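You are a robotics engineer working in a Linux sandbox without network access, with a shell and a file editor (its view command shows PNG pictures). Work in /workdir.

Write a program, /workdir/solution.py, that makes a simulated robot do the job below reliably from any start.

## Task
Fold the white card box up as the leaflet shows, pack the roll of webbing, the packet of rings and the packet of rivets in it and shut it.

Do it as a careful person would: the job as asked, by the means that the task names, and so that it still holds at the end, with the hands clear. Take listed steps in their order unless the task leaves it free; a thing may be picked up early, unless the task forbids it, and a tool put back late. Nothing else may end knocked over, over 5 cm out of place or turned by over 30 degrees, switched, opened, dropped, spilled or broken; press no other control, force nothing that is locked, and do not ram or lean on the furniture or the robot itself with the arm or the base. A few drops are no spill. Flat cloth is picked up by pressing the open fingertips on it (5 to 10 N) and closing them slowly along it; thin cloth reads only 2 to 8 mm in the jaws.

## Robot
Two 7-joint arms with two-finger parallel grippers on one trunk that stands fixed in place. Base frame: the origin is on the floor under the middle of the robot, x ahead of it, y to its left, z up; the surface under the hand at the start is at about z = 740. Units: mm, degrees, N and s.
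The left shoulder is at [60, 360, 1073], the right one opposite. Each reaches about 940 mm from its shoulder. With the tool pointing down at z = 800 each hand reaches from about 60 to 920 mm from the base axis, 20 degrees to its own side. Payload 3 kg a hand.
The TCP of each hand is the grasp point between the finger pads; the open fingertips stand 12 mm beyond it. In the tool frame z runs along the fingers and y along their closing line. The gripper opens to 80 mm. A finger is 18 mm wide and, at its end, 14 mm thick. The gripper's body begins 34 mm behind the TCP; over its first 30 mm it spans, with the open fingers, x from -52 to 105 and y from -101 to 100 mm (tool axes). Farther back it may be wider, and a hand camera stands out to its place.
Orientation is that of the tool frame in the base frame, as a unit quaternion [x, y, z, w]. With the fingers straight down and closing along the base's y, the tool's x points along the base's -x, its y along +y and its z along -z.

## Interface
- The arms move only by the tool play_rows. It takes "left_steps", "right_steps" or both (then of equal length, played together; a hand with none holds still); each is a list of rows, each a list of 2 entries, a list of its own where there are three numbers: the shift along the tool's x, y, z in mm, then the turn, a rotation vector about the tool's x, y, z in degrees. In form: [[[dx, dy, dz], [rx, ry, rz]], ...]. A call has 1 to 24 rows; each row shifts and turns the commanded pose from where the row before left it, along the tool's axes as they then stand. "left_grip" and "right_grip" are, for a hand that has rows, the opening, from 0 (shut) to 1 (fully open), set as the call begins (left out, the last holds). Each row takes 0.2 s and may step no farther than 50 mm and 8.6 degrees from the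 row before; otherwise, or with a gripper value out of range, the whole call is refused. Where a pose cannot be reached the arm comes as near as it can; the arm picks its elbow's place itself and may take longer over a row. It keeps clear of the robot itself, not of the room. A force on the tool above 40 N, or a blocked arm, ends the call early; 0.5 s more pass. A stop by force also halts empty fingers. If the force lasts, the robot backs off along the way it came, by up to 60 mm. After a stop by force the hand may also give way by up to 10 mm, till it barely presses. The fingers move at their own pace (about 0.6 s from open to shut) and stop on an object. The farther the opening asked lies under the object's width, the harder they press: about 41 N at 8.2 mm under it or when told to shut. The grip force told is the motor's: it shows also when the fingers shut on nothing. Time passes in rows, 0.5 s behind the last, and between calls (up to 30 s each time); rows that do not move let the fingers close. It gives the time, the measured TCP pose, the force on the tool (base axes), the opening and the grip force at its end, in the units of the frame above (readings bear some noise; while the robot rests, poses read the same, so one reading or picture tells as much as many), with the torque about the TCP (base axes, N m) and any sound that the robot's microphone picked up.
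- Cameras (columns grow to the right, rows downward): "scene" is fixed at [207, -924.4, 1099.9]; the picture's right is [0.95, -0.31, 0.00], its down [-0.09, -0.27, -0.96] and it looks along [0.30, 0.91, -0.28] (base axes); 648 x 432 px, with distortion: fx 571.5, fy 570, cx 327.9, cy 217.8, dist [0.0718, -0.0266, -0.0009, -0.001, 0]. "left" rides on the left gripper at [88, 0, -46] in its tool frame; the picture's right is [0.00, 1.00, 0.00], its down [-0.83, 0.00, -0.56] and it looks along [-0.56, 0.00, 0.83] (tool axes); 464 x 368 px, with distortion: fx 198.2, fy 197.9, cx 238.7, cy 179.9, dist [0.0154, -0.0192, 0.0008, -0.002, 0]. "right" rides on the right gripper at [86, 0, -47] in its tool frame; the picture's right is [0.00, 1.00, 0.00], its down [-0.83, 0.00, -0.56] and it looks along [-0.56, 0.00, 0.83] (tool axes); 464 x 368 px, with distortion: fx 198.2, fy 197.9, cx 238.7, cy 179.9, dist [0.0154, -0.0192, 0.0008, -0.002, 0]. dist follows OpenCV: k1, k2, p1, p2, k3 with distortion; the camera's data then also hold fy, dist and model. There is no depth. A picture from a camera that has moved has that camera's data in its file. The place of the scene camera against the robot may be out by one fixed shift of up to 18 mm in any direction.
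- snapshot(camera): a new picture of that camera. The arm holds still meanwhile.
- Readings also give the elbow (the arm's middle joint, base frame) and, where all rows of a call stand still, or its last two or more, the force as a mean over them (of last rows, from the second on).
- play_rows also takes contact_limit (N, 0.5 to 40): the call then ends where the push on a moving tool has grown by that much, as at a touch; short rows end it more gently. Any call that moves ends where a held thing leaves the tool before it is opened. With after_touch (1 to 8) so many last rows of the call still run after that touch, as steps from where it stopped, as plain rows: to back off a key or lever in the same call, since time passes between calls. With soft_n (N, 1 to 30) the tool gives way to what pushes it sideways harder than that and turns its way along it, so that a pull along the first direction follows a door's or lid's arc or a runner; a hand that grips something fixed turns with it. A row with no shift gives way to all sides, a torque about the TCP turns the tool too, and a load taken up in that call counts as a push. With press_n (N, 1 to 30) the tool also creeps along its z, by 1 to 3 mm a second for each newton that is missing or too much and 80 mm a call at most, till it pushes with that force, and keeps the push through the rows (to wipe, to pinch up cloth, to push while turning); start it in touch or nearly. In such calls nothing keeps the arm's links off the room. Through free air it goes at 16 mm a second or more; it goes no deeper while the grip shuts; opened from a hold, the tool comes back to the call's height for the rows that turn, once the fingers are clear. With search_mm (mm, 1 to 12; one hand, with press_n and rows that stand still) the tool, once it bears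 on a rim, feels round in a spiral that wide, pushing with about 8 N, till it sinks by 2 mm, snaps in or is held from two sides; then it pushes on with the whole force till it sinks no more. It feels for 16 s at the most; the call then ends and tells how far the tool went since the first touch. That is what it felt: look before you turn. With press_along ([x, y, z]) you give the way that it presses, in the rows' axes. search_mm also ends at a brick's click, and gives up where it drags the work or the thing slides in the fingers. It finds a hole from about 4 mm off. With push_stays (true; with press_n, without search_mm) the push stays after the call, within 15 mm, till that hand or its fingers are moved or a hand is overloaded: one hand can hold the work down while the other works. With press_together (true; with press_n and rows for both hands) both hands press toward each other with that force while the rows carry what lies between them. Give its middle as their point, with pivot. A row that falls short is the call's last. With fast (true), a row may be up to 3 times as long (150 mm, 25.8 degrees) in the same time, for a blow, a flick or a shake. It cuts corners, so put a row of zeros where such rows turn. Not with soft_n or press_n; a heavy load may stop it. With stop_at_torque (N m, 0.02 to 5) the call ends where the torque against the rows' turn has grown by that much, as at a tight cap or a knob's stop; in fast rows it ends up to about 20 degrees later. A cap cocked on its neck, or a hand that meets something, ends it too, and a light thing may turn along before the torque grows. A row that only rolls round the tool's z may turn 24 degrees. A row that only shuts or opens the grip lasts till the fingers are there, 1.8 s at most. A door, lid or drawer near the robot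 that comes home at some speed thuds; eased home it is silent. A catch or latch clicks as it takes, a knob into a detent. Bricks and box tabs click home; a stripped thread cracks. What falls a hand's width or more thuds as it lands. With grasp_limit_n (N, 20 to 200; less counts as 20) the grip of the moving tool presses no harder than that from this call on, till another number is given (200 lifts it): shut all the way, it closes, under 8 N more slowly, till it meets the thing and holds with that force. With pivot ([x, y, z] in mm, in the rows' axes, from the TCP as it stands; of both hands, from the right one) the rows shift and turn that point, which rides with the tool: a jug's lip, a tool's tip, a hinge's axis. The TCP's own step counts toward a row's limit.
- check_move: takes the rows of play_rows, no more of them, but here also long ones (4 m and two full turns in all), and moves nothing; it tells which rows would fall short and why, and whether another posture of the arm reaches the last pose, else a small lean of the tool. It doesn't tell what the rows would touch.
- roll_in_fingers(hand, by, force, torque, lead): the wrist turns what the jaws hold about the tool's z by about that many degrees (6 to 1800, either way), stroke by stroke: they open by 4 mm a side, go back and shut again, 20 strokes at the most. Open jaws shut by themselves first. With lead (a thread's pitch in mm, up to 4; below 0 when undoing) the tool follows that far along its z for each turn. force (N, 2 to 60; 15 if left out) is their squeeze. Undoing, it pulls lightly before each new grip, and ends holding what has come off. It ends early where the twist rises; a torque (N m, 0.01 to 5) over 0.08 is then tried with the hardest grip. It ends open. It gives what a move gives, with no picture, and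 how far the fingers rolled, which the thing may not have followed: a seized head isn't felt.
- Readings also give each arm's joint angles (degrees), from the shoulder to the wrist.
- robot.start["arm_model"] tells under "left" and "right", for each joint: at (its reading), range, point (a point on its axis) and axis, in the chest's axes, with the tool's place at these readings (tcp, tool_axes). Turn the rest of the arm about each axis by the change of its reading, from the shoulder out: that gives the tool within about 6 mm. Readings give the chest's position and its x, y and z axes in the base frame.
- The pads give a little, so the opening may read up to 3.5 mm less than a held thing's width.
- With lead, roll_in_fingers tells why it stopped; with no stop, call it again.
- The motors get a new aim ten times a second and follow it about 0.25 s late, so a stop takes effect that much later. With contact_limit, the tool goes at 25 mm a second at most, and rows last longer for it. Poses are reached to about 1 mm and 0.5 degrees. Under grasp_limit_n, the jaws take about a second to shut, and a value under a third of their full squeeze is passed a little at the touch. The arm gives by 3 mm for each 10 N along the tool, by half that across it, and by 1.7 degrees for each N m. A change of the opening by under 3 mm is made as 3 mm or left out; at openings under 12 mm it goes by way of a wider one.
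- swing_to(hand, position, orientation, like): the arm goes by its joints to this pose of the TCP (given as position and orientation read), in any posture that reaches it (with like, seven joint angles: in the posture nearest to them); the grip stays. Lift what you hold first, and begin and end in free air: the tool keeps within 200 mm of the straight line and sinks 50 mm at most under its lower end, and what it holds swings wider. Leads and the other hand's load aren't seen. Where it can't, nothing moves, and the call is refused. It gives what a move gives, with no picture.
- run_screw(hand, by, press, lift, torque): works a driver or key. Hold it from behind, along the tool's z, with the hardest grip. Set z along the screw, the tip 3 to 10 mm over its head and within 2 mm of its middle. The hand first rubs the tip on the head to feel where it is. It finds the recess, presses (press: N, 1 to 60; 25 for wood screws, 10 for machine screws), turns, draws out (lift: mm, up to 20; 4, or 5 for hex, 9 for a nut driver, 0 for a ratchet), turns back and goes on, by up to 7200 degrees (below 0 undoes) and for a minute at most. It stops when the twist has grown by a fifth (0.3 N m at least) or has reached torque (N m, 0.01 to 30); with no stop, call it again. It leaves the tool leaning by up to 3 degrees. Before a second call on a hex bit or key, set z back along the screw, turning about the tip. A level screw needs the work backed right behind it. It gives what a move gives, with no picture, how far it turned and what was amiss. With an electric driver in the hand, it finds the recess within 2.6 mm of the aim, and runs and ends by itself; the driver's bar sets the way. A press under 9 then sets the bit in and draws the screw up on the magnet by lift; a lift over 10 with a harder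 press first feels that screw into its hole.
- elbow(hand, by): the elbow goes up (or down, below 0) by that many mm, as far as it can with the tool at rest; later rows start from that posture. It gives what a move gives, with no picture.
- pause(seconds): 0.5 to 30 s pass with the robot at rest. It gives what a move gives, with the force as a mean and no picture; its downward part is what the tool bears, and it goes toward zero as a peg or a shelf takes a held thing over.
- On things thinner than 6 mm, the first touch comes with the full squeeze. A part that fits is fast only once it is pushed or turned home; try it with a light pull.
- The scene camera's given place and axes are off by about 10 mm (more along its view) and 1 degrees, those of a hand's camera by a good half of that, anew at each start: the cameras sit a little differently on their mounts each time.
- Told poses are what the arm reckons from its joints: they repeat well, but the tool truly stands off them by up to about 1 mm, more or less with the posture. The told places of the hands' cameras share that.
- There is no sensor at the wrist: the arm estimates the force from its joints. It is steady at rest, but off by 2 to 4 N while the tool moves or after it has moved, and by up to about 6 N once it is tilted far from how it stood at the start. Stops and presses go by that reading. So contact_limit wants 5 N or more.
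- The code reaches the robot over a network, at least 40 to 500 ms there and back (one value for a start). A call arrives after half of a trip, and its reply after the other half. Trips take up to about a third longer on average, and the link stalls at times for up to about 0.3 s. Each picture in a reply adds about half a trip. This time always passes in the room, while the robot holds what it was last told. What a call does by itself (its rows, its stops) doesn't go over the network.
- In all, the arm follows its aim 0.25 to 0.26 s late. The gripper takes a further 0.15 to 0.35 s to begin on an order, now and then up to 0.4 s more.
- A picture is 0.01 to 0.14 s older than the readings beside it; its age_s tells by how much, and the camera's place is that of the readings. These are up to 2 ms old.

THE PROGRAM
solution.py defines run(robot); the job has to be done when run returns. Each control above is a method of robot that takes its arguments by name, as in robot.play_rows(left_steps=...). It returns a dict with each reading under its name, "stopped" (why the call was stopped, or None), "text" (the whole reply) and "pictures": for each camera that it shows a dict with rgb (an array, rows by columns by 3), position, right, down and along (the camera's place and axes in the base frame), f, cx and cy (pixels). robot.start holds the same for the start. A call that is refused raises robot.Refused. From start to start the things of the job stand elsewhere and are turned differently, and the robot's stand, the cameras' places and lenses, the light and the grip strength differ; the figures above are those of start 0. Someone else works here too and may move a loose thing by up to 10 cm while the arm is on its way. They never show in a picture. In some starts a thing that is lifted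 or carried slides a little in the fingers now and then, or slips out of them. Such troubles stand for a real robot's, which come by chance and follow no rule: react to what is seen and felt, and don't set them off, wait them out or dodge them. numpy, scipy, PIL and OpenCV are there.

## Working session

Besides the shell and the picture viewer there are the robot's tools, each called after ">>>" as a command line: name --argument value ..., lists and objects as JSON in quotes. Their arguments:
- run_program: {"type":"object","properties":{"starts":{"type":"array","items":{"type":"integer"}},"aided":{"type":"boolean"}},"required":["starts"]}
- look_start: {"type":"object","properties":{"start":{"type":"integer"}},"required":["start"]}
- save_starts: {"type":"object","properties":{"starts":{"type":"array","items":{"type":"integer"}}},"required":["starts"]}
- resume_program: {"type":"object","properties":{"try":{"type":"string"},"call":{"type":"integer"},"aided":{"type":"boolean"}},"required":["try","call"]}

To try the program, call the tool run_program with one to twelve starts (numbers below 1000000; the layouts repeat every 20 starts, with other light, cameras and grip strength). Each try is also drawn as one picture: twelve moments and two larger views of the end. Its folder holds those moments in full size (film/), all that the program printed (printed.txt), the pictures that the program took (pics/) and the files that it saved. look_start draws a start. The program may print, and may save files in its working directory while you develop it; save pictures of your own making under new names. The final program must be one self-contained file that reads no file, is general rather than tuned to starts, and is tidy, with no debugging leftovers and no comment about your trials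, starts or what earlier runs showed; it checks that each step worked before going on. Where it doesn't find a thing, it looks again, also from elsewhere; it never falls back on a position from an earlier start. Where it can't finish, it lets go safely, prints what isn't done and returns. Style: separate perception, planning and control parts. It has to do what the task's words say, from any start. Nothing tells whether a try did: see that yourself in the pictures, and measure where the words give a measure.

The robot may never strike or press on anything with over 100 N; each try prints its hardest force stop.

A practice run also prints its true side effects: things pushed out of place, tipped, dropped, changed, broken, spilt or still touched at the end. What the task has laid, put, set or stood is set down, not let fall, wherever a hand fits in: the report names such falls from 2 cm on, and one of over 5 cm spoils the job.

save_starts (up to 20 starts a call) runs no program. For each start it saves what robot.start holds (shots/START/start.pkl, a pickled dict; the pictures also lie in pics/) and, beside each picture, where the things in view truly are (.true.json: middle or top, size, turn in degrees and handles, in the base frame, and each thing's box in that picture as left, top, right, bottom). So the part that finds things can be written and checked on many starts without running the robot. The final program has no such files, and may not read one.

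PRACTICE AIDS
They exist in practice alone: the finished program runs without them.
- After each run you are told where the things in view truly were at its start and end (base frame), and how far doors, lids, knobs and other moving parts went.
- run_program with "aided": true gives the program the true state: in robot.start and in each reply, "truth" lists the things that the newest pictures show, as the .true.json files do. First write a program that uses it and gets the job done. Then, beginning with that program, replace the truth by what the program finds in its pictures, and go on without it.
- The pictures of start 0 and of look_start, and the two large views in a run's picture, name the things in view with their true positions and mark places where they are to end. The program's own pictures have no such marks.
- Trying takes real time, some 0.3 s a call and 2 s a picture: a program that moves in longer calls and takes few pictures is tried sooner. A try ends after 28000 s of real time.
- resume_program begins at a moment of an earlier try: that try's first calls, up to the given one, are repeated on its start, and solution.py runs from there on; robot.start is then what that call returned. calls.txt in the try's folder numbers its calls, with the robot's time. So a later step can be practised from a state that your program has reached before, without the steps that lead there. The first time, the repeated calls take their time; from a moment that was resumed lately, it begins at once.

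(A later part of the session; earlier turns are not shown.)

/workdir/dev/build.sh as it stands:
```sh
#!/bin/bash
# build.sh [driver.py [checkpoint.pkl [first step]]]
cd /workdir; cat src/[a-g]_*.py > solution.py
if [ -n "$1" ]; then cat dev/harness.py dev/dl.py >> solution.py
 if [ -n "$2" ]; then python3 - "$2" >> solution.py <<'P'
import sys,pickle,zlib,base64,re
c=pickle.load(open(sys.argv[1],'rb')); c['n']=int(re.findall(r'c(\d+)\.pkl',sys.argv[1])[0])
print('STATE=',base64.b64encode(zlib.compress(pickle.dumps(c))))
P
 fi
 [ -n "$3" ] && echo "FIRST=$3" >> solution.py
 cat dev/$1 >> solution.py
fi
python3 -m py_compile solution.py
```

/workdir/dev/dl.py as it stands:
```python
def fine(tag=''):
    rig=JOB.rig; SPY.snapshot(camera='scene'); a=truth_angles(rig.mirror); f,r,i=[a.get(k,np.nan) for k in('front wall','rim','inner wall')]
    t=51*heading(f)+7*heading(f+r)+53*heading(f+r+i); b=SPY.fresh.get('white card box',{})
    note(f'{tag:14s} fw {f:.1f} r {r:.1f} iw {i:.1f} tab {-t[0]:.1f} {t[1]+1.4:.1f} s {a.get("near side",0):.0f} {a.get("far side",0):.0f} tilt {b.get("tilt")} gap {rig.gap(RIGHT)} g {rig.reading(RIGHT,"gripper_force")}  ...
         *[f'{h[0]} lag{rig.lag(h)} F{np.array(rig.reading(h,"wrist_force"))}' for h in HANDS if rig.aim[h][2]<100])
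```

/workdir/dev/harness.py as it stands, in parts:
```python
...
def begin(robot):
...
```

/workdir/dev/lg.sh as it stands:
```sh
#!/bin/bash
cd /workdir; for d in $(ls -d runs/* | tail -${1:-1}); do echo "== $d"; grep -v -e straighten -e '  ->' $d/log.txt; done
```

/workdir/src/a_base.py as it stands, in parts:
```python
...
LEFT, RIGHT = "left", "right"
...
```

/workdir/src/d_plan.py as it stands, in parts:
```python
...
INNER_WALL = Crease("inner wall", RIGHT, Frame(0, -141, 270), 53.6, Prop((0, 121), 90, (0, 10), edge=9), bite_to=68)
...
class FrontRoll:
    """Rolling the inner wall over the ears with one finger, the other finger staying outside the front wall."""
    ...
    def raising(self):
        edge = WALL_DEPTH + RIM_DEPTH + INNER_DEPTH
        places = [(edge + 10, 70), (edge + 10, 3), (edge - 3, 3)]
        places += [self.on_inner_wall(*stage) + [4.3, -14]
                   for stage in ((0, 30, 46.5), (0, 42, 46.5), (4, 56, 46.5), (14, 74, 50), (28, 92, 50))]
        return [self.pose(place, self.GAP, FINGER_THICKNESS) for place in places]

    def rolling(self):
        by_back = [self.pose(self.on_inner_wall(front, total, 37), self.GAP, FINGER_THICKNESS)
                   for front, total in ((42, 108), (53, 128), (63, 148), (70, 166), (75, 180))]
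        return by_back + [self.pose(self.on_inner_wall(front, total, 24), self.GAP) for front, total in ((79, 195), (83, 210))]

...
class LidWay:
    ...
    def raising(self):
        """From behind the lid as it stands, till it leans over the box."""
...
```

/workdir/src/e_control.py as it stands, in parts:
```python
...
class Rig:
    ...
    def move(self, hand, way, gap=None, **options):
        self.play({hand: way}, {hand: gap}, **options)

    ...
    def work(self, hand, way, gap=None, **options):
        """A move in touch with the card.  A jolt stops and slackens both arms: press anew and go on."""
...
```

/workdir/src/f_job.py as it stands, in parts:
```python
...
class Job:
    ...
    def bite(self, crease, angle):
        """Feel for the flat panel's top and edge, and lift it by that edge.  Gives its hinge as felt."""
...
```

```bash
cd /workdir && bash dev/lg.sh 4 | sed 's/np.float64//g' | grep -v approach | cut -c1-210
```

```text
== runs/090_start0
[0] == finding the box
[20] found [493.  -48.2  -0.1] [(470, -105.0, -10.0), (470, -105.0, -10.0), (445, -105.0, -10.0)] mirror 1
[20] == drawing the box within reach
[20] first place Frame(x=(493.0304365759256), y=(-48.19451935078256), yaw=(-0.06373274524902728), z=(0.0))
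[28] picked roll of webbing 52.8 52 Frame(x=(402.1706265153125), y=(-389.99912924331403), yaw=(-1.0867999275947178), z=0.0) 0.5
[35] rides 0.47 11470
[37] == folding the near side
[59] bite near side dz 0.08 z 0.9 then 1.1 resisted 4.5
[60]    left 3.8
[75] inspect t=173 box 496.0 -48.6 -1.4 err 1.0 0.4 -0.4 | est ns=92 nfe=-31 nbe=-28 | true ns=92 nbe=-26
[75] == folding the far side
[95] bite far side dz 0.36 z 0.9 then 2.2 resisted 4.0
[96]    left 5.4
[110] inspect t=282 box 467.6 -104.9 -10.4 err 0.6 1.1 -0.4 | est fs=91 ffe=-25 fbe=-32 | true fs=92 ffe=-25 fbe=-29 ns=90 nfe=-30
[110] == turning the far front ear in
[128] inspect t=331 box 467.6 -104.1 -10.4 err 0.6 0.9 -0.4 | est fs=89 ffe=88 | true fs=89 ffe=89
[128] == turning the far back ear in
[147] inspect t=381 box 466.7 -105.3 -10.4 err 0.7 0.7 -0.4 | est fs=88 fbe=89 | true fbe=89
[147] == turning the near front ear in
[165] inspect t=427 box 466.5 -104.7 -10.4 err 0.5 1.3 -0.4 | est ns=88 nfe=88 | true nfe=89 ns=88
[165] == turning the near back ear in
[183] inspect t=473 box 466.1 -105.2 -10.4 err 1.1 0.8 -0.4 | est ns=89 nbe=90 | true nbe=89
[183] == locking the front wall
[195] bite inner wall dz 0.35 z 0.6 then 0.3 resisted 3.7
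[196]    left 3.5
[203] rolled         fw 2.8 r 1.6 iw 51.5 tab -87.6 48.3 s 89 88 tilt 0 gap 56.0 g 0.0 clicks 0 l lag[2.8 1.2 7.3] F[ 1.6  4.3 15.4] r lag[-0.4 -0.2  0.7] F[-1.3  0.1  0.5]
[212] inspect t=540 box 466.5 -102.5 -10.4 err 0.5 1.5 0.6 | est fw=-1 r=48 iw=6 | true iw=51 fw=3 r=2
[225] rolled         fw 3.6 r 1.7 iw 53.6 tab -85.2 50.6 s 89 88 tilt 0 gap 56.0 g 0.0 clicks 0 l lag[ 1.3 -1.3  7.4] F[-0.8 -0.4 15.2] r lag[-0.  -0.9  0.3] F[-1.6  0.4  0.6]
[234] inspect t=590 box 466.4 -102.3 -10.4 err 1.4 0.7 -0.4 | est fw=-0 r=49 iw=8 | true iw=54
[247] rolled         fw 4.1 r 1.8 iw 55.0 tab -83.6 52.1 s 89 88 tilt 0 gap 56.0 g 0.0 clicks 0 l lag[ 1.5 -1.   7.2] F[-0.1 -1.2 15.3] r lag[-0.3 -0.6  1. ] F[-1.4  0.2  1.2]
[266] latch 19.0     fw 0.0 r 1.8 iw 54.7 tab -87.2 45.8 s 89 88 tilt 0 gap 8.8 g 6.2 clicks 0 l lag[ 1.6 -0.9  7.2] F[-2.1  0.4 18. ] r lag[ 2.  -1.6 10.3] F[-4.6 -7.8 28.2]
[269] latch 19.0     fw 0.0 r 1.8 iw 54.7 tab -87.2 45.8 s 89 88 tilt 0 gap 8.8 g 5.6 clicks 0 l lag[ 1.7 -0.8  7.2] F[-1.9  0.7 18.3] r lag[ 2.3 -0.7 10.3] F[-4.3 -7.6 28. ]
[272] latch 19.0     fw 0.0 r 1.8 iw 54.7 tab -87.2 45.8 s 89 88 tilt 0 gap 8.6 g 5.5 clicks 0 l lag[ 1.7 -0.8  7.2] F[-1.5  0.7 18.2] r lag[ 2.4 -0.6 10.3] F[-4.2 -7.3 27.9]
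[275] latch 19.0     fw 0.0 r 1.8 iw 54.7 tab -87.2 45.8 s 89 88 tilt 0 gap 8.6 g 4.3 clicks 0 l lag[ 1.8 -0.7  7.2] F[-1.5  0.9 18.3] r lag[ 2.5 -0.5 10.3] F[-4.  -7.2 28. ]
[278] latch 19.0     fw 0.0 r 1.8 iw 54.7 tab -87.2 45.8 s 89 88 tilt 0 gap 8.6 g 5.4 clicks 0 l lag[ 1.8 -0.7  7.2] F[-1.5  0.9 18.1] r lag[ 2.5 -0.5 10.3] F[-3.8 -6.8 27.8]
[281] latch 19.0     fw 0.0 r 1.8 iw 54.7 tab -87.2 45.8 s 89 88 tilt 0 gap 8.4 g 4.2 clicks 0 l lag[ 1.9 -0.5  7.4] F[-1.3  0.9 18. ] r lag[ 2.6 -0.4 10.3] F[-3.9 -6.6 27.8]
[284] latch 19.0     fw 0.0 r 1.8 iw 54.7 tab -87.2 45.8 s 89 88 tilt 0 gap 8.4 g 4.6 clicks 0 l lag[ 1.9 -0.5  7.4] F[-1.2  1.  18. ] r lag[ 2.6 -0.3 10.3] F[-3.7 -6.6 27.5]
[287] latch 19.0     fw 0.0 r 1.8 iw 54.7 tab -87.2 45.8 s 89 88 tilt 0 gap 8.4 g 4.1 clicks 0 l lag[ 2.  -0.5  7.4] F[-1.2  1.2 18.2] r lag[ 2.7 -0.3 10.3] F[-3.7 -6.4 27.4]
[301] latch 19.0     fw 0.0 r 1.8 iw 54.6 tab -87.3 45.8 s 89 88 tilt 0 gap 8.6 g 0.7 clicks 0 l lag[ 2.8 -0.4  7.4] F[ 3.3  1.3 17.9] r lag[ 2.6 -0.2 10.4] F[-0.1 -2.9 26.6]
[304] latch 19.0     fw 0.0 r 1.8 iw 54.6 tab -87.3 45.8 s 89 88 tilt 0 gap 8.6 g 0.4 clicks 0 l lag[ 2.8 -0.4  7.4] F[ 3.1  1.1 17.8] r lag[ 2.6 -0.1 10.4] F[-0.1 -3.1 26.3]
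[307] latch 19.0     fw 0.0 r 1.8 iw 54.6 tab -87.3 45.8 s 89 88 tilt 0 gap 8.6 g 0.9 clicks 0 l lag[ 2.7 -0.4  7.4] F[ 2.9  1.5 17.8] r lag[ 2.6 -0.1 10.4] F[-0.3 -3.1 26.5]
[310] latch 19.0     fw 0.0 r 1.8 iw 54.6 tab -87.3 45.8 s 89 88 tilt 0 gap 8.6 g 0.6 clicks 0 l lag[ 2.7 -0.4  7.4] F[ 2.9  1.3 17.9] r lag[ 2.5 -0.1 10.4] F[-0.2 -3.  26.5]
[313] latch 19.0     fw 0.0 r 1.8 iw 54.6 tab -87.3 45.8 s 89 88 tilt 0 gap 8.6 g 0.6 clicks 0 l lag[ 2.7 -0.4  7.4] F[ 2.9  1.4 17.9] r lag[ 2.5 -0.1 10.4] F[-0.2 -2.9 26.3]
[316] latch 19.0     fw 0.0 r 1.8 iw 54.5 tab -87.4 45.7 s 89 88 tilt 0 gap 8.6 g 0.7 clicks 0 l lag[ 2.6 -0.4  7.4] F[ 2.9  1.2 18. ] r lag[ 2.5 -0.1 10.4] F[-0.5 -2.9 26.3]
[319] latch 19.0     fw 0.0 r 1.8 iw 54.5 tab -87.4 45.7 s 89 88 tilt 0 gap 8.6 g 0.2 clicks 0 l lag[ 2.6 -0.4  7.4] F[ 2.6  1.3 17.9] r lag[ 2.5  0.  10.4] F[-0.3 -2.9 26.3]
[322] latch 19.0     fw 0.0 r 1.8 iw 54.5 tab -87.4 45.7 s 89 88 tilt 0 gap 8.6 g 0.7 clicks 0 l lag[ 2.6 -0.3  7.4] F[ 2.7  1.4 17.9] r lag[ 2.5  0.  10.4] F[-0.4 -2.8 26.5]
[337] inspect t=808 box 466.3 -101.6 -10.4 err 1.3 1.4 -0.4 | est fw=-0 r=49 iw=8 | true 
[350] rolled         fw 4.6 r 1.8 iw 56.0 tab -82.3 53.2 s 89 88 tilt 0 gap 55.6 g 0.1 clicks 0 l lag[ 2.3 -0.8  7.2] F[-0.2 -1.7 17. ] r lag[-0.2 -0.8  0.9] F[-3.1  0.4  0. ]
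[369] latch 19.0     fw 0.1 r 1.8 iw 55.8 tab -86.3 46.5 s 89 88 tilt 0 gap 8.0 g 0.1 clicks 0 l lag[ 2.2 -0.7  7.2] F[ 0.9  0.6 17.3] r lag[ 1.7  0.3 10.5] F[-5.2  0.4 27.7]
[372] latch 19.0     fw 0.1 r 1.8 iw 55.8 tab -86.3 46.5 s 89 88 tilt 0 gap 8.0 g 0.2 clicks 0 l lag[ 2.2 -0.7  7.2] F[ 1.   0.4 17.3] r lag[ 1.8  0.3 10.5] F[-5.   0.4 27.9]
[375] latch 19.0     fw 0.1 r 1.8 iw 55.8 tab -86.3 46.5 s 89 88 tilt 0 gap 8.0 g 0.2 clicks 0 l lag[ 2.2 -0.7  7.2] F[ 1.1  0.6 17.3] r lag[ 1.8  0.3 10.5] F[-4.9  0.3 27.7]
[378] latch 19.0     fw 0.1 r 1.8 iw 55.7 tab -86.4 46.5 s 89 88 tilt 0 gap 8.0 g 0.3 clicks 0 l lag[ 2.2 -0.7  7.2] F[ 1.1  0.5 17.2] r lag[ 1.9  0.3 10.5] F[-4.6  0.5 27.6]
[381] latch 19.0     fw 0.1 r 1.8 iw 55.7 tab -86.4 46.5 s 89 88 tilt 0 gap 8.0 g 0.8 clicks 0 l lag[ 2.3 -0.7  7.2] F[ 1.1  0.5 17.1] r lag[ 1.9  0.3 10.5] F[-4.6  0.4 27.6]
[384] latch 19.0     fw 0.1 r 1.8 iw 55.7 tab -86.4 46.5 s 89 88 tilt 0 gap 8.0 g 0.1 clicks 0 l lag[ 2.3 -0.7  7.2] F[ 1.1  0.6 17.2] r lag[ 2.   0.3 10.5] F[-4.5  0.4 27.6]
[387] latch 19.0     fw 0.1 r 1.8 iw 55.7 tab -86.4 46.5 s 89 88 tilt 0 gap 8.0 g 0.1 clicks 0 l lag[ 2.3 -0.7  7.2] F[ 1.   0.6 17. ] r lag[ 2.   0.3 10.5] F[-4.6  0.5 27.7]
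[390] latch 19.0     fw 0.1 r 1.8 iw 55.7 tab -86.4 46.5 s 89 88 tilt 0 gap 8.0 g 0.0 clicks 0 l lag[ 2.3 -0.7  7.2] F[ 1.4  0.6 17.1] r lag[ 2.1  0.3 10.5] F[-4.4  0.2 27.4]
[405] latch 19.3     fw 0.0 r 1.8 iw 55.5 tab -86.6 46.2 s 89 88 tilt 0 gap 10.0 g 1.8 clicks 0 l lag[ 2.2 -0.9  7.4] F[ 0.3  0.7 17.2] r lag[ 2.9 -0.2 10.7] F[-0.2 -1.  26.1]
[408] latch 19.3     fw 0.0 r 1.8 iw 55.5 tab -86.6 46.2 s 89 88 tilt 0 gap 10.0 g 0.9 clicks 0 l lag[ 2.2 -0.8  7.4] F[ 0.2  0.9 17.1] r lag[ 2.9 -0.2 10.7] F[-0.2 -1.  26.4]
[411] latch 19.3     fw 0.0 r 1.8 iw 55.5 tab -86.6 46.2 s 89 88 tilt 0 gap 9.8 g 1.7 clicks 0 l lag[ 2.2 -0.8  7.4] F[ 0.2  0.8 16.9] r lag[ 2.9 -0.2 10.7] F[-0.3 -1.  26.3]
[414] latch 19.3     fw 0.0 r 1.8 iw 55.5 tab -86.6 46.2 s 89 88 tilt 0 gap 9.8 g 1.4 clicks 0 l lag[ 2.2 -0.8  7.4] F[ 0.3  0.9 17.1] r lag[ 2.9 -0.2 10.7] F[-0.3 -0.9 26.4]
[417] latch 19.3     fw 0.0 r 1.9 iw 55.5 tab -86.6 46.3 s 89 88 tilt 0 gap 9.8 g 1.3 clicks 0 l lag[ 2.2 -0.8  7.4] F[ 0.3  0.9 17.1] r lag[ 2.9 -0.2 10.7] F[-0.2 -0.7 26.2]
[420] latch 19.3     fw 0.0 r 1.9 iw 55.5 tab -86.6 46.3 s 89 88 tilt 0 gap 9.8 g 1.8 clicks 0 l lag[ 2.2 -0.8  7.4] F[ 0.3  0.8 17. ] r lag[ 2.9 -0.1 10.7] F[-0.4 -0.6 26.3]
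[423] latch 19.3     fw 0.0 r 1.9 iw 55.5 tab -86.6 46.3 s 89 88 tilt 0 gap 9.8 g 1.5 clicks 0 l lag[ 2.2 -0.8  7.4] F[ 0.2  0.9 16.9] r lag[ 2.9 -0.1 10.7] F[-0.4 -0.7 26.1]
[426] latch 19.3     fw 0.0 r 1.9 iw 55.5 tab -86.6 46.3 s 89 88 tilt 0 gap 9.8 g 1.4 clicks 0 l lag[ 2.2 -0.8  7.4] F[ 0.4  1.  17.1] r lag[ 2.9 -0.1 10.7] F[-0.4 -0.7 26.2]
[441] inspect t=1027 box 466.5 -101.5 -10.2 err 0.5 0.5 -0.2 | est fw=-0 r=50 iw=8 | true 
== runs/090_start1
[0] == finding the box
[20] found [ 479.8 -181.8    4.1] [(440, -105.0, -5.0), (375, -105.0, -5.0), (350, -105.0, -10.0)] mirror 1
[20] == drawing the box within reach
[20] first place Frame(x=(464.82851781614613), y=(-112.65084006042791), yaw=(4.114958054182572), z=(0.0))
[28] picked roll of webbing 51.8 52 Frame(x=(529.3574272233692), y=(-432.63015916588137), yaw=(-2.1346318149503256), z=0.0) 0.6
[35] rides 0.44 8549
[43] picked packet of rings 45.1 46 Frame(x=(299.2731494714234), y=(-442.83091983231856), yaw=(101.18208123282275), z=0.0) 0.4
[79] picked packet of rivets 39.4 40 Frame(x=(321.62713046783983), y=(282.32568801325164), yaw=(105.37030022054324), z=0.0) 0.7
[101] == folding the near side
[119] bite near side dz 0.36 z 0.3 then 0.4 resisted 3.5
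[120]    left 3.2
[135] inspect t=262 box 477.7 -112.5 5.7 err -1.3 0.5 -0.3 | est ns=91 nfe=-24 nbe=-33 | true ns=92 nfe=-24
[135] == folding the far side
[156] bite far side dz 0.17 z 0.4 then 1.7 resisted 4.5
[157]    left 5.1
[172] inspect t=368 box 371.5 -105.0 -5.4 err -1.5 1.0 -0.4 | est fs=91 ffe=-26 fbe=-34 | true fs=92 ffe=-25 fbe=-30 ns=90 nbe=-30
[172] == turning the far front ear in
[191] inspect t=413 box 371.0 -103.6 -5.3 err -2.0 1.4 -0.3 | est fs=87 ffe=87 | true fs=88 ffe=88
[191] == turning the far back ear in
[210] inspect t=458 box 370.1 -104.6 -5.3 err -1.9 0.4 -0.3 | est fs=86 fbe=87 | true fbe=87
[210] == turning the near front ear in
[237] inspect t=521 box 438.5 -105.3 -4.9 err -1.5 0.7 0.1 | est ns=88 nfe=87 | true nfe=89
[237] == turning the near back ear in
[255] inspect t=563 box 437.8 -106.0 -4.9 err -1.2 1.0 0.1 | est ns=87 nbe=90 | true nbe=89
[255] == locking the front wall
[266] bite inner wall dz 0.27 z 0.9 then 0.8 resisted 4.3
[267]    left 4.0
[274] rolled         fw 86.7 r 13.7 iw 104.0 tab 46.6 37.3 s 88 87 tilt 0 gap 56.0 g 0.0 clicks 0 l lag[2.6 0.6 7.9] F[-2.4  7.8 21.7] r lag[0.1 0.5 3.2] F[-2.7 -0.4  4.3]
[291] latch 12.2     fw 90.5 r 57.3 iw 121.0 tab 7.5 3.1 s 89 89 tilt 0 gap 9.6 g 15.6 clicks 0 l lag[ 2.4 -0.2  7.8] F[-0.4  4.4 21. ] r lag[ 3.6 -2.6 11.1] F[ 0.  -9.2 27.6]
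[296] latch 14.1     fw 90.4 r 61.8 iw 117.8 tab 6.5 2.7 s 89 89 tilt 0 gap 9.0 g 13.4 clicks 0 l lag[ 2.4 -0.2  7.8] F[-0.1  4.3 20.9] r lag[ 4.1 -1.1 12.5] F[-0.9 -5.9 30.4]
[301] latch 15.3     fw 90.1 r 67.0 iw 112.9 tab 6.5 2.1 s 89 89 tilt 0 gap 9.3 g 13.8 clicks 0 l lag[ 2.4 -0.1  7.8] F[-0.3  4.4 20.9] r lag[ 4.4 -0.8 13. ] F[-1.7 -6.3 32.6]
[304] latch 15.3     fw 89.9 r 71.3 iw 108.8 tab 6.5 1.7 s 89 89 tilt 0 gap 9.3 g 14.6 clicks 0 l lag[ 2.4 -0.1  7.8] F[-0.2  4.7 21. ] r lag[ 4.4 -1.1 12.8] F[-1.5 -5.9 32.2]
[308] latch 15.9     fw 89.7 r 76.5 iw 103.8 tab 6.5 1.1 s 89 89 tilt 0 gap 9.3 g 14.4 clicks 0 l lag[ 2.4 -0.1  7.8] F[-0.4  4.6 20.9] r lag[ 4.3 -0.8 12.8] F[ 0.8 -4.7 32.9]
[312] latch 17.6     fw 89.6 r 80.4 iw 100.0 tab 6.5 0.6 s 89 89 tilt 0 gap 9.3 g 14.5 clicks 2 l lag[ 2.4 -0.1  7.8] F[-0.3  4.5 21. ] r lag[ 4.8 -0.6 14.1] F[ 0.3 -5.4 36.8]
[326] inspect t=690 box 439.7 -106.3 -4.6 err -0.3 0.7 0.4 | est fw=89 r=80 iw=100 | true r=79 fs=89 ffe=90 iw=100 fw=90
[326] == folding the far wing
[346] bite far wing dz 0.24 z 0.9 then 1.7 resisted 5.0
[347]    left 5.6
[360] inspect t=773 box 344.5 -104.2 -10.6 err -0.5 0.8 0.4 | est fwg=85 | true fwg=86
[380] inspect t=816 box 343.8 -104.1 -10.6 err -1.2 0.9 0.4 | est fwg=94 | true fwg=95
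[380] == folding the near wing
[405] bite near wing dz 0.46 z 0.9 then 0.2 resisted 4.6
[406]    left 3.6
[420] inspect t=906 box 435.7 -104.2 -6.5 err -0.3 0.8 -0.5 | est nwg=86 | true nwg=87
[444] inspect t=954 box 435.1 -105.2 -6.5 err -0.9 -0.2 -0.5 | est nwg=92 | true nwg=93
[444] == folding the flap
[455] bite flap dz 0.36 z 0.9 then 1.0 resisted 5.2
[456]    left 4.9
[469] inspect t=1009 box 434.7 -106.8 -6.5 err -1.3 0.2 -0.5 | est fp=75 | true fp=76
[469] == packing the roll of webbing
[477] picked roll of webbing 51.8 52 Frame(x=(530.627004047556), y=(-462.25077085633546), yaw=(-1.6493352192540482), z=0.0) 0.6
[486] rides 0.02 2735
[488] == packing the packet of rings
[504] inspect t=1062 box 434.9 -106.6 -6.5 err -1.1 0.4 -0.5 | est  | true 
[504]     goods rivets [-158.9  410.6] -70 h20 m1.0 ebbing [-41.7  -9.3] 9 h20 m0.4
[525] inspect t=1095 box 435.0 -106.4 -6.5 err -1.0 0.6 -0.5 | est  | true 
[525]     goods rivets [-159.   409.2] -70 h20 m0.9 ebbing [-41.8  -9.4] 8 h20 m0.4
[545] inspect t=1127 box 434.7 -106.5 -6.5 err -1.3 0.5 -0.5 | est  | true 
[545]     goods rivets [-158.7  410.4] -70 h20 m0.9 ebbing [-41.7  -9.4] 7 h20 m0.4
[566] inspect t=1160 box 434.8 -106.4 -6.5 err -1.2 0.6 -0.5 | est  | true 
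[566]     goods rivets [-159.1  409.2] -70 h20 m0.9 ebbing [-41.8  -9.1] 8 h20 m0.4
[587] inspect t=1193 box 434.7 -106.7 -6.5 err -1.3 0.3 -0.5 | est  | true 
[587]     goods rivets [-158.3  410.3] -70 h20 m0.9 ebbing [-41.8  -9.3] 8 h20 m0.4
[607] inspect t=1225 box 434.6 -106.5 -6.5 err -1.4 0.5 -0.5 | est  | true 
[607]     goods rivets [-158.6  410.2] -70 h20 m0.8 ebbing [-41.7  -9.1] 8 h20 m0.3
[627] inspect t=1257 box 434.8 -106.5 -6.5 err -1.2 0.5 -0.5 | est  | true 
[627]     goods rivets [-158.7  409.6] -70 h20 m0.9 ebbing [-41.8  -9.3] 8 h20 m0.4
[648] inspect t=1290 box 434.9 -106.4 -6.5 err -1.1 0.6 -0.5 | est  | true 
[648]     goods rivets [-159.4  409.8] -70 h20 m0.8 ebbing [-41.8  -9.2] 8 h20 m0.4
== runs/090_start19
[0] == finding the box
[20] found [676.9 -31.3  23.8] [(590, -105.0, -10.0), (590, -105.0, -10.0), (585, -195.0, -5.0)] mirror 1
[20] == drawing the box within reach
[20] first place Frame(x=(676.896401198754), y=(-31.32444634493597), yaw=(23.849763138896883), z=(0.0))
[28] picked roll of webbing 51.6 52 Frame(x=(611.954293514704), y=(-277.1996814125976), yaw=(-0.2800679952633304), z=0.0) 0.4
[36] rides 0.47 8330
[44] picked packet of rings 45.2 46 Frame(x=(661.7183049617133), y=(-435.38338127536116), yaw=(34.01360251449799), z=0.0) 0.5
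[50] == folding the near side
[71] bite near side dz 0.02 z 0.9 then 0.9 resisted 3.4
[72]    left 2.7
[86] inspect t=170 box 682.4 -28.0 26.6 err -1.6 1.0 -0.4 | est ns=91 nfe=-30 nbe=-30 | true ns=91 nbe=-26 nfe=-24
[86] == folding the far side
[107] bite far side dz -0.14 z 0.9 then 2.4 resisted 3.8
[108]    left 5.5
[122] inspect t=272 box 584.7 -105.6 -11.8 err -1.3 1.4 0.2 | est fs=90 ffe=-26 fbe=-34 | true fs=91 ffe=-25 fbe=-28
[122] == turning the far front ear in
[140] inspect t=315 box 584.3 -105.1 -11.8 err -1.7 1.9 0.2 | est fs=87 ffe=86 | true fs=88 ffe=87
[140] == turning the far back ear in
[159] inspect t=360 box 583.1 -106.5 -11.9 err -1.9 1.5 0.1 | est fs=86 fbe=88 | true fs=86 fbe=86
[159] == turning the near front ear in
[177] inspect t=401 box 582.4 -105.7 -11.9 err -1.6 2.3 0.1 | est ns=87 nfe=88 | true nfe=89 ns=87
[177] == turning the near back ear in
[195] inspect t=442 box 581.2 -106.8 -11.8 err -1.8 1.2 0.2 | est ns=86 nbe=90 | true nbe=89
[195] == locking the front wall
[206] bite inner wall dz -0.02 z 0.9 then 1.2 resisted 3.5
[207]    left 3.8
[214] rolled         fw 86.9 r 16.9 iw 99.7 tab 47.5 38.0 s 86 86 tilt 0 gap 56.0 g 0.1 clicks 0 l lag[2.3 1.3 7. ] F[-1.3  1.6 13.7] r lag[-0.1  0.8  4.4] F[-1.2 -0.2  7.4]
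[231] latch 13.2     fw 90.5 r 58.4 iw 120.7 tab 6.8 3.0 s 89 89 tilt 0 gap 9.2 g 14.6 clicks 0 l lag[ 2.3 -0.3  7.1] F[ 0.4 -1.  12.6] r lag[ 3.7 -1.8 12. ] F[-2.7 -7.4 26. ]
[236] latch 15.1     fw 90.5 r 60.9 iw 118.6 tab 6.6 2.7 s 89 89 tilt 0 gap 9.0 g 15.4 clicks 0 l lag[ 2.3 -0.1  7.1] F[ 0.4 -0.7 12.7] r lag[ 4.2 -1.6 13.6] F[-2.2 -5.7 29.3]
[241] latch 16.3     fw 90.4 r 62.3 iw 117.4 tab 6.5 2.6 s 89 89 tilt 0 gap 9.1 g 14.6 clicks 0 l lag[2.3 0.  7.1] F[ 0.4 -0.6 12.6] r lag[ 4.5 -1.4 14.6] F[-2.8 -6.1 32.4]
[246] latch 17.5     fw 90.2 r 65.9 iw 114.0 tab 6.5 2.2 s 89 89 tilt 0 gap 9.1 g 15.0 clicks 0 l lag[2.3 0.1 7.1] F[ 0.6 -0.3 12.4] r lag[ 4.9 -1.2 15.6] F[-4.1 -6.6 34.1]
[249] latch 17.5     fw 90.0 r 68.5 iw 111.5 tab 6.5 2.0 s 89 89 tilt 0 gap 9.2 g 15.1 clicks 0 l lag[2.3 0.2 7.1] F[ 0.4 -0.2 12.5] r lag[ 5.  -1.1 15.3] F[-3.8 -6.4 33.3]
[254] latch 18.8     fw 89.8 r 74.1 iw 106.1 tab 6.5 1.3 s 89 89 tilt 0 gap 9.3 g 15.3 clicks 0 l lag[2.3 0.3 7.1] F[ 0.3  0.1 12.6] r lag[ 5.5 -1.1 16. ] F[-2.3 -5.6 35.1]
[257] latch 18.8     fw 89.7 r 78.0 iw 102.3 tab 6.6 0.9 s 89 89 tilt 0 gap 9.3 g 15.6 clicks 0 l lag[2.3 0.4 7. ] F[ 0.7  1.2 12.8] r lag[ 5.4 -1.1 15.6] F[-2.2 -5.6 34.2]
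[261] latch 19.4     fw 89.6 r 80.2 iw 100.2 tab 6.5 0.6 s 89 89 tilt 0 gap 9.3 g 15.0 clicks 2 l lag[2.2 0.4 7. ] F[ 0.7  1.2 12.7] r lag[ 5.7 -0.7 16. ] F[-2.6 -5.4 33.5]
[275] inspect t=580 box 582.9 -105.8 -11.5 err -0.1 1.2 0.5 | est fw=89 r=80 iw=100 | true r=79 fs=89 ffe=90 iw=100 fw=90 ns=89
[275] == folding the far wing
[295] bite far wing dz 0.05 z 0.9 then 2.4 resisted 4.9
[296]    left 6.2
[310] inspect t=658 box 579.3 -196.9 -5.9 err -0.7 0.1 0.1 | est fwg=85 | true fwg=85
[331] inspect t=704 box 578.9 -196.9 -5.8 err -0.1 0.1 0.2 | est fwg=94 | true fwg=94
[331] == folding the near wing
[355] bite near wing dz -0.21 z 0.9 then 1.0 resisted 3.4
[356]    left 3.1
[369] inspect t=790 box 586.4 -104.4 -12.2 err -0.6 0.6 -0.2 | est nwg=83 | true nwg=84
[392] inspect t=836 box 585.6 -104.7 -12.3 err -0.4 0.3 -0.3 | est nwg=93 | true nwg=94
[392] == folding the flap
[404] bite flap dz 0.03 z 0.3 then 0.9 resisted 5.5
[405]    left 5.5
[418] inspect t=891 box 585.2 -106.4 -12.2 err -0.8 -0.4 -0.2 | est fp=74 | true fp=75
[418] == packing the roll of webbing
[426] picked roll of webbing 51.6 52 Frame(x=(706.5503165355454), y=(-518.6616182088109), yaw=(0.3860710701895507), z=0.0) 0.4
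[435] rides 0.05 2961
[437] == packing the packet of rings
[443] picked packet of rings 45.2 46 Frame(x=(595.4779027343523), y=(-566.8660126671537), yaw=(33.75373962108134), z=0.0) 0.5
[451] == packing the packet of rivets
[459] picked packet of rivets 39.0 40 Frame(x=(634.2013874573325), y=(393.4727820230111), yaw=(132.35002799526382), z=0.0) 0.6
[467] == checking the packing
[477] == shutting the lid
[498] inspect t=1046 box 585.1 -104.9 -12.3 err -0.9 1.1 -0.3 | est bw=16 l=4 | true bw=18
[498]     goods ebbing [-40.4 -10.6] 16 h20 m0.7  rings [ 1.3 51.4] 0 h20 m0.7 rivets [ 38.8 -20.8] -3 h20 m2.2
[526] fit_shut 0.8195488721804511
[530] fit_shut 0.9787234042553191
== runs/090_start5
[0] == finding the box
[20] found [439.9  -9.7  12.5] [(405, -105.0, -10.0), (375, -105.0, -10.0), (345, -105.0, -5.0)] mirror 1
[20] == drawing the box within reach
[20] first place Frame(x=(439.9131444217546), y=(-9.704465656822398), yaw=(12.454839799790655), z=(0.0))
[28] picked roll of webbing 53.1 52 Frame(x=(362.01343218778175), y=(-283.1968522770919), yaw=(2.069305137883136), z=0.0) 0.4
[35] rides 0.48 8085
[43] picked packet of rings 45.4 46 Frame(x=(470.75194293304327), y=(-333.8968939327925), yaw=(77.7974111611823), z=0.0) 0.4
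[49] == folding the near side
[71] bite near side dz 0.25 z 0.3 then 0.7 resisted 4.4
[72]    left 3.5
[86] inspect t=169 box 442.2 -8.5 13.8 err 0.2 1.5 -0.2 | est ns=92 nfe=-24 nbe=-30 | true ns=92 nfe=-25
[86] == folding the far side
[106] bite far side dz 0.15 z 0.9 then 2.4 resisted 4.3
[107]    left 5.2
[121] inspect t=268 box 372.3 -104.2 -10.3 err 0.3 1.8 -0.3 | est fs=91 ffe=-25 fbe=-32 | true fs=92 ffe=-25 fbe=-30 ns=90 nbe=-30
[121] == turning the far front ear in
[139] inspect t=312 box 372.4 -103.5 -10.3 err 1.4 1.5 -0.3 | est fs=88 ffe=88 | true fs=89 ffe=88
[139] == turning the far back ear in
[158] inspect t=356 box 371.5 -104.0 -10.3 err 0.5 2.0 -0.3 | est fs=87 fbe=89 | true fs=87 fbe=88
[158] == turning the near front ear in
[186] inspect t=417 box 403.7 -103.6 -9.8 err 0.7 1.4 0.2 | est ns=88 nfe=87 | true nfe=88
[186] == turning the near back ear in
[204] inspect t=458 box 402.6 -104.7 -9.8 err 0.6 1.3 0.2 | est ns=90 nbe=88 | true nbe=87
[204] == locking the front wall
[216] bite inner wall dz 0.15 z 0.3 then 0.5 resisted 3.8
[217]    left 3.3
[224] rolled         fw 89.4 r 13.2 iw 106.2 tab 47.4 33.7 s 90 87 tilt 0 gap 55.8 g 0.1 clicks 0 l lag[2.5 1.1 7.3] F[ 1.1  3.6 16.9] r lag[-0.   0.8  2.7] F[-0.2 -1.9  5.5]
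[240] latch 10.8     fw 90.5 r 49.3 iw 124.1 tab 11.4 4.2 s 90 89 tilt 0 gap 13.0 g 15.1 clicks 0 l lag[ 1.9 -0.3  7.4] F[-1.   3.5 18.9] r lag[ 2.8 -1.6 10.4] F[ 2.6 -8.8 29. ]
[244] latch 11.3     fw 90.2 r 63.0 iw 115.7 tab 7.4 2.6 s 90 90 tilt 0 gap 10.1 g 10.1 clicks 0 l lag[ 2.  -0.3  7.4] F[-0.9  3.3 19. ] r lag[ 2.2 -2.1  9.9] F[  0.7 -10.3  26.1]
[248] latch 13.3     fw 89.9 r 69.5 iw 109.0 tab 7.9 1.9 s 90 90 tilt 0 gap 10.4 g 7.4 clicks 0 l lag[ 2.  -0.4  7.4] F[-1.   3.3 19.3] r lag[ 2.8 -0.8 11.2] F[ 1.4 -4.7 32.6]
[253] latch 14.6     fw 89.9 r 69.5 iw 109.0 tab 7.9 1.9 s 90 90 tilt 0 gap 10.4 g 7.5 clicks 0 l lag[ 2.  -0.4  7.4] F[-0.1  2.  18.4] r lag[ 3.1 -0.6 12.3] F[ 1.1 -5.7 34.5]
[256] latch 14.6     fw 89.9 r 69.5 iw 109.0 tab 7.9 1.9 s 90 90 tilt 0 gap 10.2 g 7.4 clicks 0 l lag[ 2.1 -0.5  7.4] F[-1.   3.3 19.8] r lag[ 3.1 -0.7 12.3] F[ 0.9 -4.9 35.1]
[259] latch 14.6     fw 89.9 r 69.5 iw 109.1 tab 7.9 1.9 s 90 90 tilt 0 gap 10.2 g 6.9 clicks 0 l lag[ 2.3 -0.6  7.5] F[-0.7  2.9 19.8] r lag[ 3.1 -0.7 12.3] F[ 0.9 -5.3 36.2]
[262] latch 14.6     fw 89.9 r 69.5 iw 109.1 tab 7.9 1.9 s 90 90 tilt 0 gap 10.2 g 7.5 clicks 0 l lag[ 2.3 -0.6  7.5] F[-0.7  3.  19.8] r lag[ 3.1 -0.7 12.3] F[ 0.6 -4.5 35.6]
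[266] latch 15.2     fw 89.9 r 69.5 iw 109.2 tab 7.8 1.9 s 90 90 tilt 0 gap 10.2 g 6.8 clicks 0 l lag[ 2.3 -0.7  7.5] F[-0.2  2.5 18.7] r lag[ 3.3 -0.6 12.9] F[ 0.5 -4.9 36. ]
[276] latch 13.6     fw 89.3 r 71.8 iw 101.5 tab 12.8 2.1 s 90 90 tilt 0 gap 14.2 g 22.2 clicks 0 l lag[ 2.3 -0.8  7.5] F[ 0.5  1.4 18.4] r lag[ 4.   0.9 11.2] F[ 0.5 -3.4 29.5]
[279] latch 13.6     fw 89.4 r 70.9 iw 103.4 tab 11.9 2.1 s 90 90 tilt 0 gap 13.4 g 20.0 clicks 0 l lag[ 2.4 -0.8  7.5] F[ 0.3  1.4 18.3] r lag[ 3.7 -0.5 11.3] F[ 0.6 -7.1 29.6]
[282] latch 13.6     fw 89.5 r 70.3 iw 104.7 tab 11.2 2.1 s 90 90 tilt 0 gap 12.8 g 18.3 clicks 0 l lag[ 2.4 -0.8  7.5] F[ 0.5  1.5 18.4] r lag[ 3.6 -0.8 11.2] F[ 0.4 -7.6 29.8]
[289] latch 15.7     fw 89.6 r 80.5 iw 99.5 tab 6.9 0.6 s 90 90 tilt 0 gap 9.6 g 9.4 clicks 2 l lag[ 2.8 -0.8  7.5] F[ 2.8  0.7 18.4] r lag[ 4.9 -0.3 12.4] F[ 4.5 -7.  32.9]
[303] inspect t=635 box 404.4 -103.8 -10.1 err 1.4 1.2 -0.1 | est fw=89 r=80 iw=100 | true r=79 fs=90 ffe=90 iw=100 fw=90 nfe=90
[303] == folding the far wing
[323] bite far wing dz 0.60 z 0.9 then 1.7 resisted 4.3
[324]    left 5.4
[341] inspect t=717 box 340.3 -104.9 -5.0 err -0.7 0.1 -0.0 | est fwg=84 | true fwg=85
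[366] inspect t=764 box 339.7 -104.5 -5.0 err -0.3 0.5 -0.0 | est fwg=94 | true fwg=94
[366] == folding the near wing
[390] bite near wing dz 0.15 z 0.9 then 0.8 resisted 3.8
[391]    left 3.7
[410] inspect t=855 box 402.3 -103.8 -11.5 err -0.7 0.2 0.5 | est nwg=86 | true nwg=87
[410] == folding the flap
[422] bite flap dz -0.05 z 0.4 then 0.9 resisted 3.7
[423]    left 4.9
[436] inspect t=908 box 402.2 -106.0 -11.4 err 0.2 1.0 0.6 | est fp=75 | true fp=75
[436] == packing the roll of webbing
[444] picked roll of webbing 53.1 52 Frame(x=(411.6746809085873), y=(-438.11662053388983), yaw=(-1.350582486150758), z=0.0) 0.4
[453] rides 0.04 2760
[455] == packing the packet of rings
[467] picked packet of rings 45.3 46 Frame(x=(511.9819641037187), y=(-375.7373772219832), yaw=(77.9001400605809), z=0.0) 0.4
[475] == packing the packet of rivets
[487] picked packet of rivets 39.2 40 Frame(x=(575.6093170355189), y=(432.43248456280924), yaw=(-38.895415001183956), z=0.0) 0.5
[495] == checking the packing
[499] == shutting the lid
[520] inspect t=1061 box 404.5 -104.8 -11.4 err 1.5 1.2 0.6 | est bw=16 l=2 | true bw=18
[520]     goods ebbing [-42.8 -10.3] 6 h20 m0.5  rings [-2.8 52.1] 0 h20 m0.8 rivets [ 40.1 -21. ] -1 h20 m0.5
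[548] fit_shut 0.7152777777777778
[552] fit_shut 0.6021505376344086
```

```bash
cd /workdir && ls runs/090_start0/c*.pkl | tr '\n' ' '; sed -n '/^19[0-9] /p;/^20[0-4] /p' runs/090_start0/trace.txt | cut -c1-230; echo; grep -n -e '^49[0-9] ' -e '^48[89] ' -e '^4[0-3] ' -e '^3[89] ' runs/090_start1/trace.txt | cut -c1-230
cat > dev/d3.py <<'E'
def run(robot):
    j=begin(robot); rig=j.rig
    roll=FrontRoll(j.bite(INNER_WALL,0)); fine('bitten')
    way=roll.raising()+roll.rolling()
    rig.move(RIGHT,way[:1],roll.GAP); rig.move(RIGHT,way[1:2]); fine('down')
    for k,p in enumerate(way[2:]):
        rig.work(RIGHT,[p],mm=4); fine(f'stage {k}')
E
bash dev/build.sh d3.py runs/090_start0/c183.pkl
```

```text
runs/090_start0/c020.pkl runs/090_start0/c075.pkl runs/090_start0/c110.pkl runs/090_start0/c128.pkl runs/090_start0/c147.pkl runs/090_start0/c165.pkl runs/090_start0/c183.pkl runs/090_start0/c212.pkl runs/090_start0/c234.pkl runs/090_start0/c337.pkl runs/090_start0/c441.pkl 190 play_rows take_stand/travel | l p[487   8  16] q[ 22  35  16 127   1  15 -67] e[281 249 546] | r p[ 432 -291   21] q[  7  19  -1 156 -24   7  41] e[ 239 -338  605]
191 play_rows bite/work | l p[487   8  16] q[ 22  35  16 127   1  15 -67] e[281 249 546] | r p[ 432 -292   16] q[  8  20  -2 155 -24   6  41] e[ 245 -336  601]
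192 play_rows roll_front/bite | l p[487   8  16] q[ 22  35  16 127   1  15 -67] e[281 249 546] | r p[ 428 -313   16] q[  6  20  -3 156 -25   5  39] e[ 243 -344  603]
193 play_rows skim/work | l p[487   8  16] q[ 22  35  16 127   1  15 -67] e[281 249 546] | r p[ 428 -312   14] q[  6  20  -3 156 -25   5  39] e[ 245 -343  601]
194 play_rows skim/work | l p[487   8  16] q[ 22  35  16 127   1  15 -67] e[281 249 546] | r p[ 428 -312   14] q[  6  20  -3 156 -25   5  39] e[ 245 -343  601]
195 play_rows bite/work | l p[488   9  16] q[ 22  35  16 127   1  15 -67] e[281 249 546] | r p[ 429 -306   14] q[  8  20  -3 156 -25   5  40] e[ 246 -339  601]
196 play_rows roll_front/bite | l p[488  11  16] q[ 22  35  15 127   1  15 -67] e[281 249 546] | r p[ 435 -274   60] q[  5  11   6 157 -17  14  38] e[ 201 -340  627]
197 play_rows bite/work | l p[488  10  16] q[ 22  35  15 127   1  15 -67] e[281 249 546] | r p[ 427 -315   71] q[  0   7   5 160 -15  14  30] e[ 182 -352  636]
198 play_rows fold_front/roll_front | l p[488  10  16] q[ 22  35  15 127   1  15 -67] e[281 249 546] | r p[ 422 -345   83] q[ -6   4   8 163  -2  14  14] e[ 163 -360  643]
199 play_rows fold_front/roll_front | l p[488  10  16] q[ 22  35  15 127   1  15 -67] e[281 249 546] | r p[ 422 -345   16] q[ -1  19   1 159 -10   2  20] e[ 242 -362  604]
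200 play_rows roll_front/work | l p[488  10  16] q[ 22  35  15 127   1  15 -67] e[281 249 546] | r p[ 432 -292   72] q[  1   8   8 160  -5  13  24] e[ 183 -346  635]
201 play_rows roll_front/work | l p[488  10  16] q[ 22  35  15 127   1  15 -67] e[281 249 546] | r p[ 446 -215   82] q[  8  10  11 154  -6  17  35] e[ 188 -325  631]
202 play_rows roll_front/work | l p[488  10  16] q[ 22  35  16 127   1  15 -67] e[281 249 546] | r p[ 448 -199   61] q[ 11  14   9 151  -9  14  39] e[ 212 -316  619]
204 play_rows roll_front/work | l p[488  10  16] q[ 22  35  16 127   1  15 -67] e[281 249 546] | r p[ 448 -199   61] q[ 11  14   9 151  -9  14  39] e[ 212 -316  619]

26:38 play_rows pick/travel | l p[480 360 212] q[  0 -11   0 151   0  40   0] e[ 81 360 659] | r p[ 299 -445  121] q[ -67  -34   64  174   49   44 -153] e[  70 -196  615]
27:40 play_rows transfer/pick | l p[480 360 212] q[  0 -11   0 151   0  40   0] e[ 81 360 659] | r p[ 300 -444   91] q[ -75  -24   73  174   52   32 -154] e[ 108 -236  631]
28:41 play_rows transfer/pick | l p[480 360 212] q[  0 -11   0 151   0  40   0] e[ 81 360 659] | r p[ 300 -443   44] q[-134  -11  135  171   67    9 -166] e[ 183 -317  632]
29:42 play_rows pick/touch | l p[480 360 212] q[  0 -11   0 151   0  40   0] e[ 81 360 659] | r p[ 299 -442   20] q[-129  -24  135  165   97   17 -190] e[ 219 -257  599]
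30:43 play_rows pick/grip | l p[480 360 212] q[  0 -11   0 151   0  40   0] e[ 81 360 659] | r p[ 298 -443   20] q[-129  -24  135  165   98   17 -191] e[ 219 -255  598]
428:489 play_rows rest/travel | l p[480 360 212] q[ -2 -11   2 151   0  40   0] e[ 81 358 659] | r p[ 395 -111  109] q[ 49   5 -12 153   3  22  41] e[ 143 -291  641]
429:490 swing_to fix_aim/_swing | l p[480 360 212] q[ -2 -11   2 151   0  40   0] e[ 81 358 659] | r p[ 395 -111  109] q[ 49   5 -12 153   3  22  41] e[ 143 -291  641]
430:491 play_rows rest/travel | l p[480 360 212] q[ -2 -11   2 151   0  40   0] e[ 81 358 659] | r p[ 395 -111  109] q[ 49   5 -12 153   3  22  41] e[ 143 -291  641]
431:492 swing_to straighten/_swing | l p[480 360 212] q[ -2 -11   2 151   0  40   0] e[ 81 358 659] | r p[ 395 -111  109] q[ 49   5 -12 153   3  22  41] e[ 143 -291  641]
432:493 play_rows pick/travel | l p[480 360 212] q[ -2 -11   2 151   0  40   0] e[ 81 358 659] | r p[ 395 -111  109] q[ 49   5 -12 153   3  22  41] e[ 143 -291  641]
433:494 swing_to fix_aim/_swing | l p[480 360 212] q[ -2 -11   2 151   0  40   0] e[ 81 358 659] | r p[ 395 -111  109] q[ 49   5 -12 153   3  22  41] e[ 143 -291  641]
434:495 play_rows pick/travel | l p[480 360 212] q[ -2 -11   2 151   0  40   0] e[ 81 358 659] | r p[ 299 -481  122] q[ 23 -34 -68 173 -55  41 -94] e[ -52 -490  611]
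435:497 play_rows transfer/pick | l p[480 360 212] q[ -2 -11   2 151   0  40   0] e[ 81 358 659] | r p[ 300 -479  101] q[ 24 -23 -68 174 -52  29 -94] e[   4 -469  636]
436:498 play_rows lift_off/work | l p[480 360 212] q[ -2 -11   2 151   0  40   0] e[ 81 358 659] | r p[ 301 -480  115] q[ 21 -29 -64 174 -51  35 -95] e[ -25 -473  627]
437:499 play_rows rest/travel | l p[480 360 212] q[ -2 -11   2 151   0  40   0] e[ 81 358 659] | r p[ 301 -481  115] q[ 21 -28 -65 174 -51  35 -95] e[ -25 -473  628]
```

>>> resume_program --try "090_start0" --call 183 --aided true

```text
start 0: the program ran to its end; ended at 542 s after 44 calls; force stops 0; side effects: set box inner is still touched; set box back is still touched; picture: runs/091_start0/film.png
truly, at the start (base frame, mm): white card box middle [493.0, -49.0, 741.0], turned 0.0 degrees; roll of webbing middle [401.0, -391.0, 750.0], turned 9.0 degrees; white card box inside top [493.0, -48.0, 743.0], turned 0.0 degrees; packet of rings middle [683.0, -334.0, 750.0], turned 109.0 degrees; packet of rivets middle [546.0, 404.0, 750.0], turned -165.0 degrees; white card box lid middle [493.0, 170.0, 741.0], turned to 0.0 degrees (shut 90.0, open 0.0); white card box back wall middle [493.0, 63.0, 741.0], turned to -0.0 degrees (shut 90.0, open 0.0); white card box right lid wing middle [600.0, 173.0, 741.0], turned to 0.0 degrees (shut 90.0, open 0.0); white card box right back ear middle [610.0, 62.0, 741.0], turned to 0.0 degrees (shut 90.0, open 0.0); white card box left lid wing middle [386.0, 173.0, 741.0], turned to 0.0 degrees (shut 90.0, open 0.0); white card box lid flap middle [494.0, 272.0, 741.0], turned to 0.0 degrees (shut 90.0, open 0.0); white card box left back ear middle [376.0, 63.0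, 741.0], turned to 0.0 degrees (shut 90.0, open 0.0); white card box inner wall middle [492.0, -219.0, 741.0], turned to -0.0 degrees (shut 90.0, open 0.0); white card box right side middle [610.0, -50.0, 741.0], turned to 0.0 degrees (shut 90.0, open 0.0); white card box wall top middle [492.0, -191.0, 741.0], turned to -0.0 degrees (shut 90.0, open 0.0); white card box front wall middle [493.0, -162.0, 741.0], turned to -0.0 degrees (shut 90.0, open 0.0)
truly, at the end (base frame, mm): white card box middle [466.0, -104.0, 741.0], turned -10.0 degrees; roll of webbing middle [408.0, -467.0, 750.0], turned 8.0 degrees; white card box inside top [466.0, -102.0, 743.0], turned -10.0 degrees; packet of rings middle [683.0, -334.0, 750.0], turned 109.0 degrees; white card box wall top middle [450.0, -190.0, 796.0], turned to 13.8 degrees (shut 90.0, open 0.0); white card box back wall middle [487.0, 7.0, 741.0], turned to -0.0 degrees (shut 90.0, open 0.0); white card box inner wall middle [454.0, -167.0, 787.0], turned to 105.7 degrees (shut 90.0, open 0.0); white card box front wall middle [450.0, -190.0, 767.0], turned to 87.9 degrees (shut 90.0, open 0.0); white card box right back ear middle [544.0, -33.0, 768.0], turned to 88.7 degrees (shut 90.0, open 0.0); white card box left back ear middle [419.0, -10.0, 768.0], turned to 89.0 degrees (shut 90.0, open 0.0); white card box right front ear middle [513.0, -197.0, 768.0], turned to 89.4 degrees (shut 90.0, open 0.0); white card box left front ear middle [389.0, -174.0, 768.0], turned to 89.5 degrees (shut 90.0, open 0.0); white card box lid middle [506.0, 112.0, 742.0], turned to 0.1 degrees (shut 90.0, open 0.0); white card box right side middle [557.0, -121.0, 767.0], turned to 88.2 degrees (shut 90.0, open 0.0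); white card box left side middle [376.0, -87.0, 767.0], turned to 88.9 degrees (shut 90.0, open 0.0); white card box right lid wing middle [612.0, 96.0, 742.0], turned to 0.1 degrees (shut 90.0, open 0.0)
truly, parts that move: white card box lid turns from 90 (shut) to 0 (open) degrees: 0 at the start, -0.1 to 0.1 on the way, 0.1 at the end; white card box back wall turns from 90 (shut) to 0 (open) degrees: -0 at the start, -0.1 to 4 on the way, -0 at the end; white card box right lid wing turns from 90 (shut) to 0 (open) degrees: 0 at the start, 0 to 0.1 on the way, 0.1 at the end; white card box right back ear turns from 90 (shut) to 0 (open) degrees: 0 at the start, -53.6 to 163.9 on the way, 88.7 at the end; white card box left lid wing turns from 90 (shut) to 0 (open) degrees: 0 at the start, 0 to 0.1 on the way, 0.1 at the end; white card box lid flap turns from 90 (shut) to 0 (open) degrees: 0 at the start, 0 to 0 on the way, 0 at the end; white card box left back ear turns from 90 (shut) to 0 (open) degrees: 0 at the start, -48.3 to 165 on the way, 89 at the end; white card box inner wall turns from 90 (shut) to 0 (open) degrees: -0 at the start, -0 to 105.7 on the way, 105.7 at the end
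```

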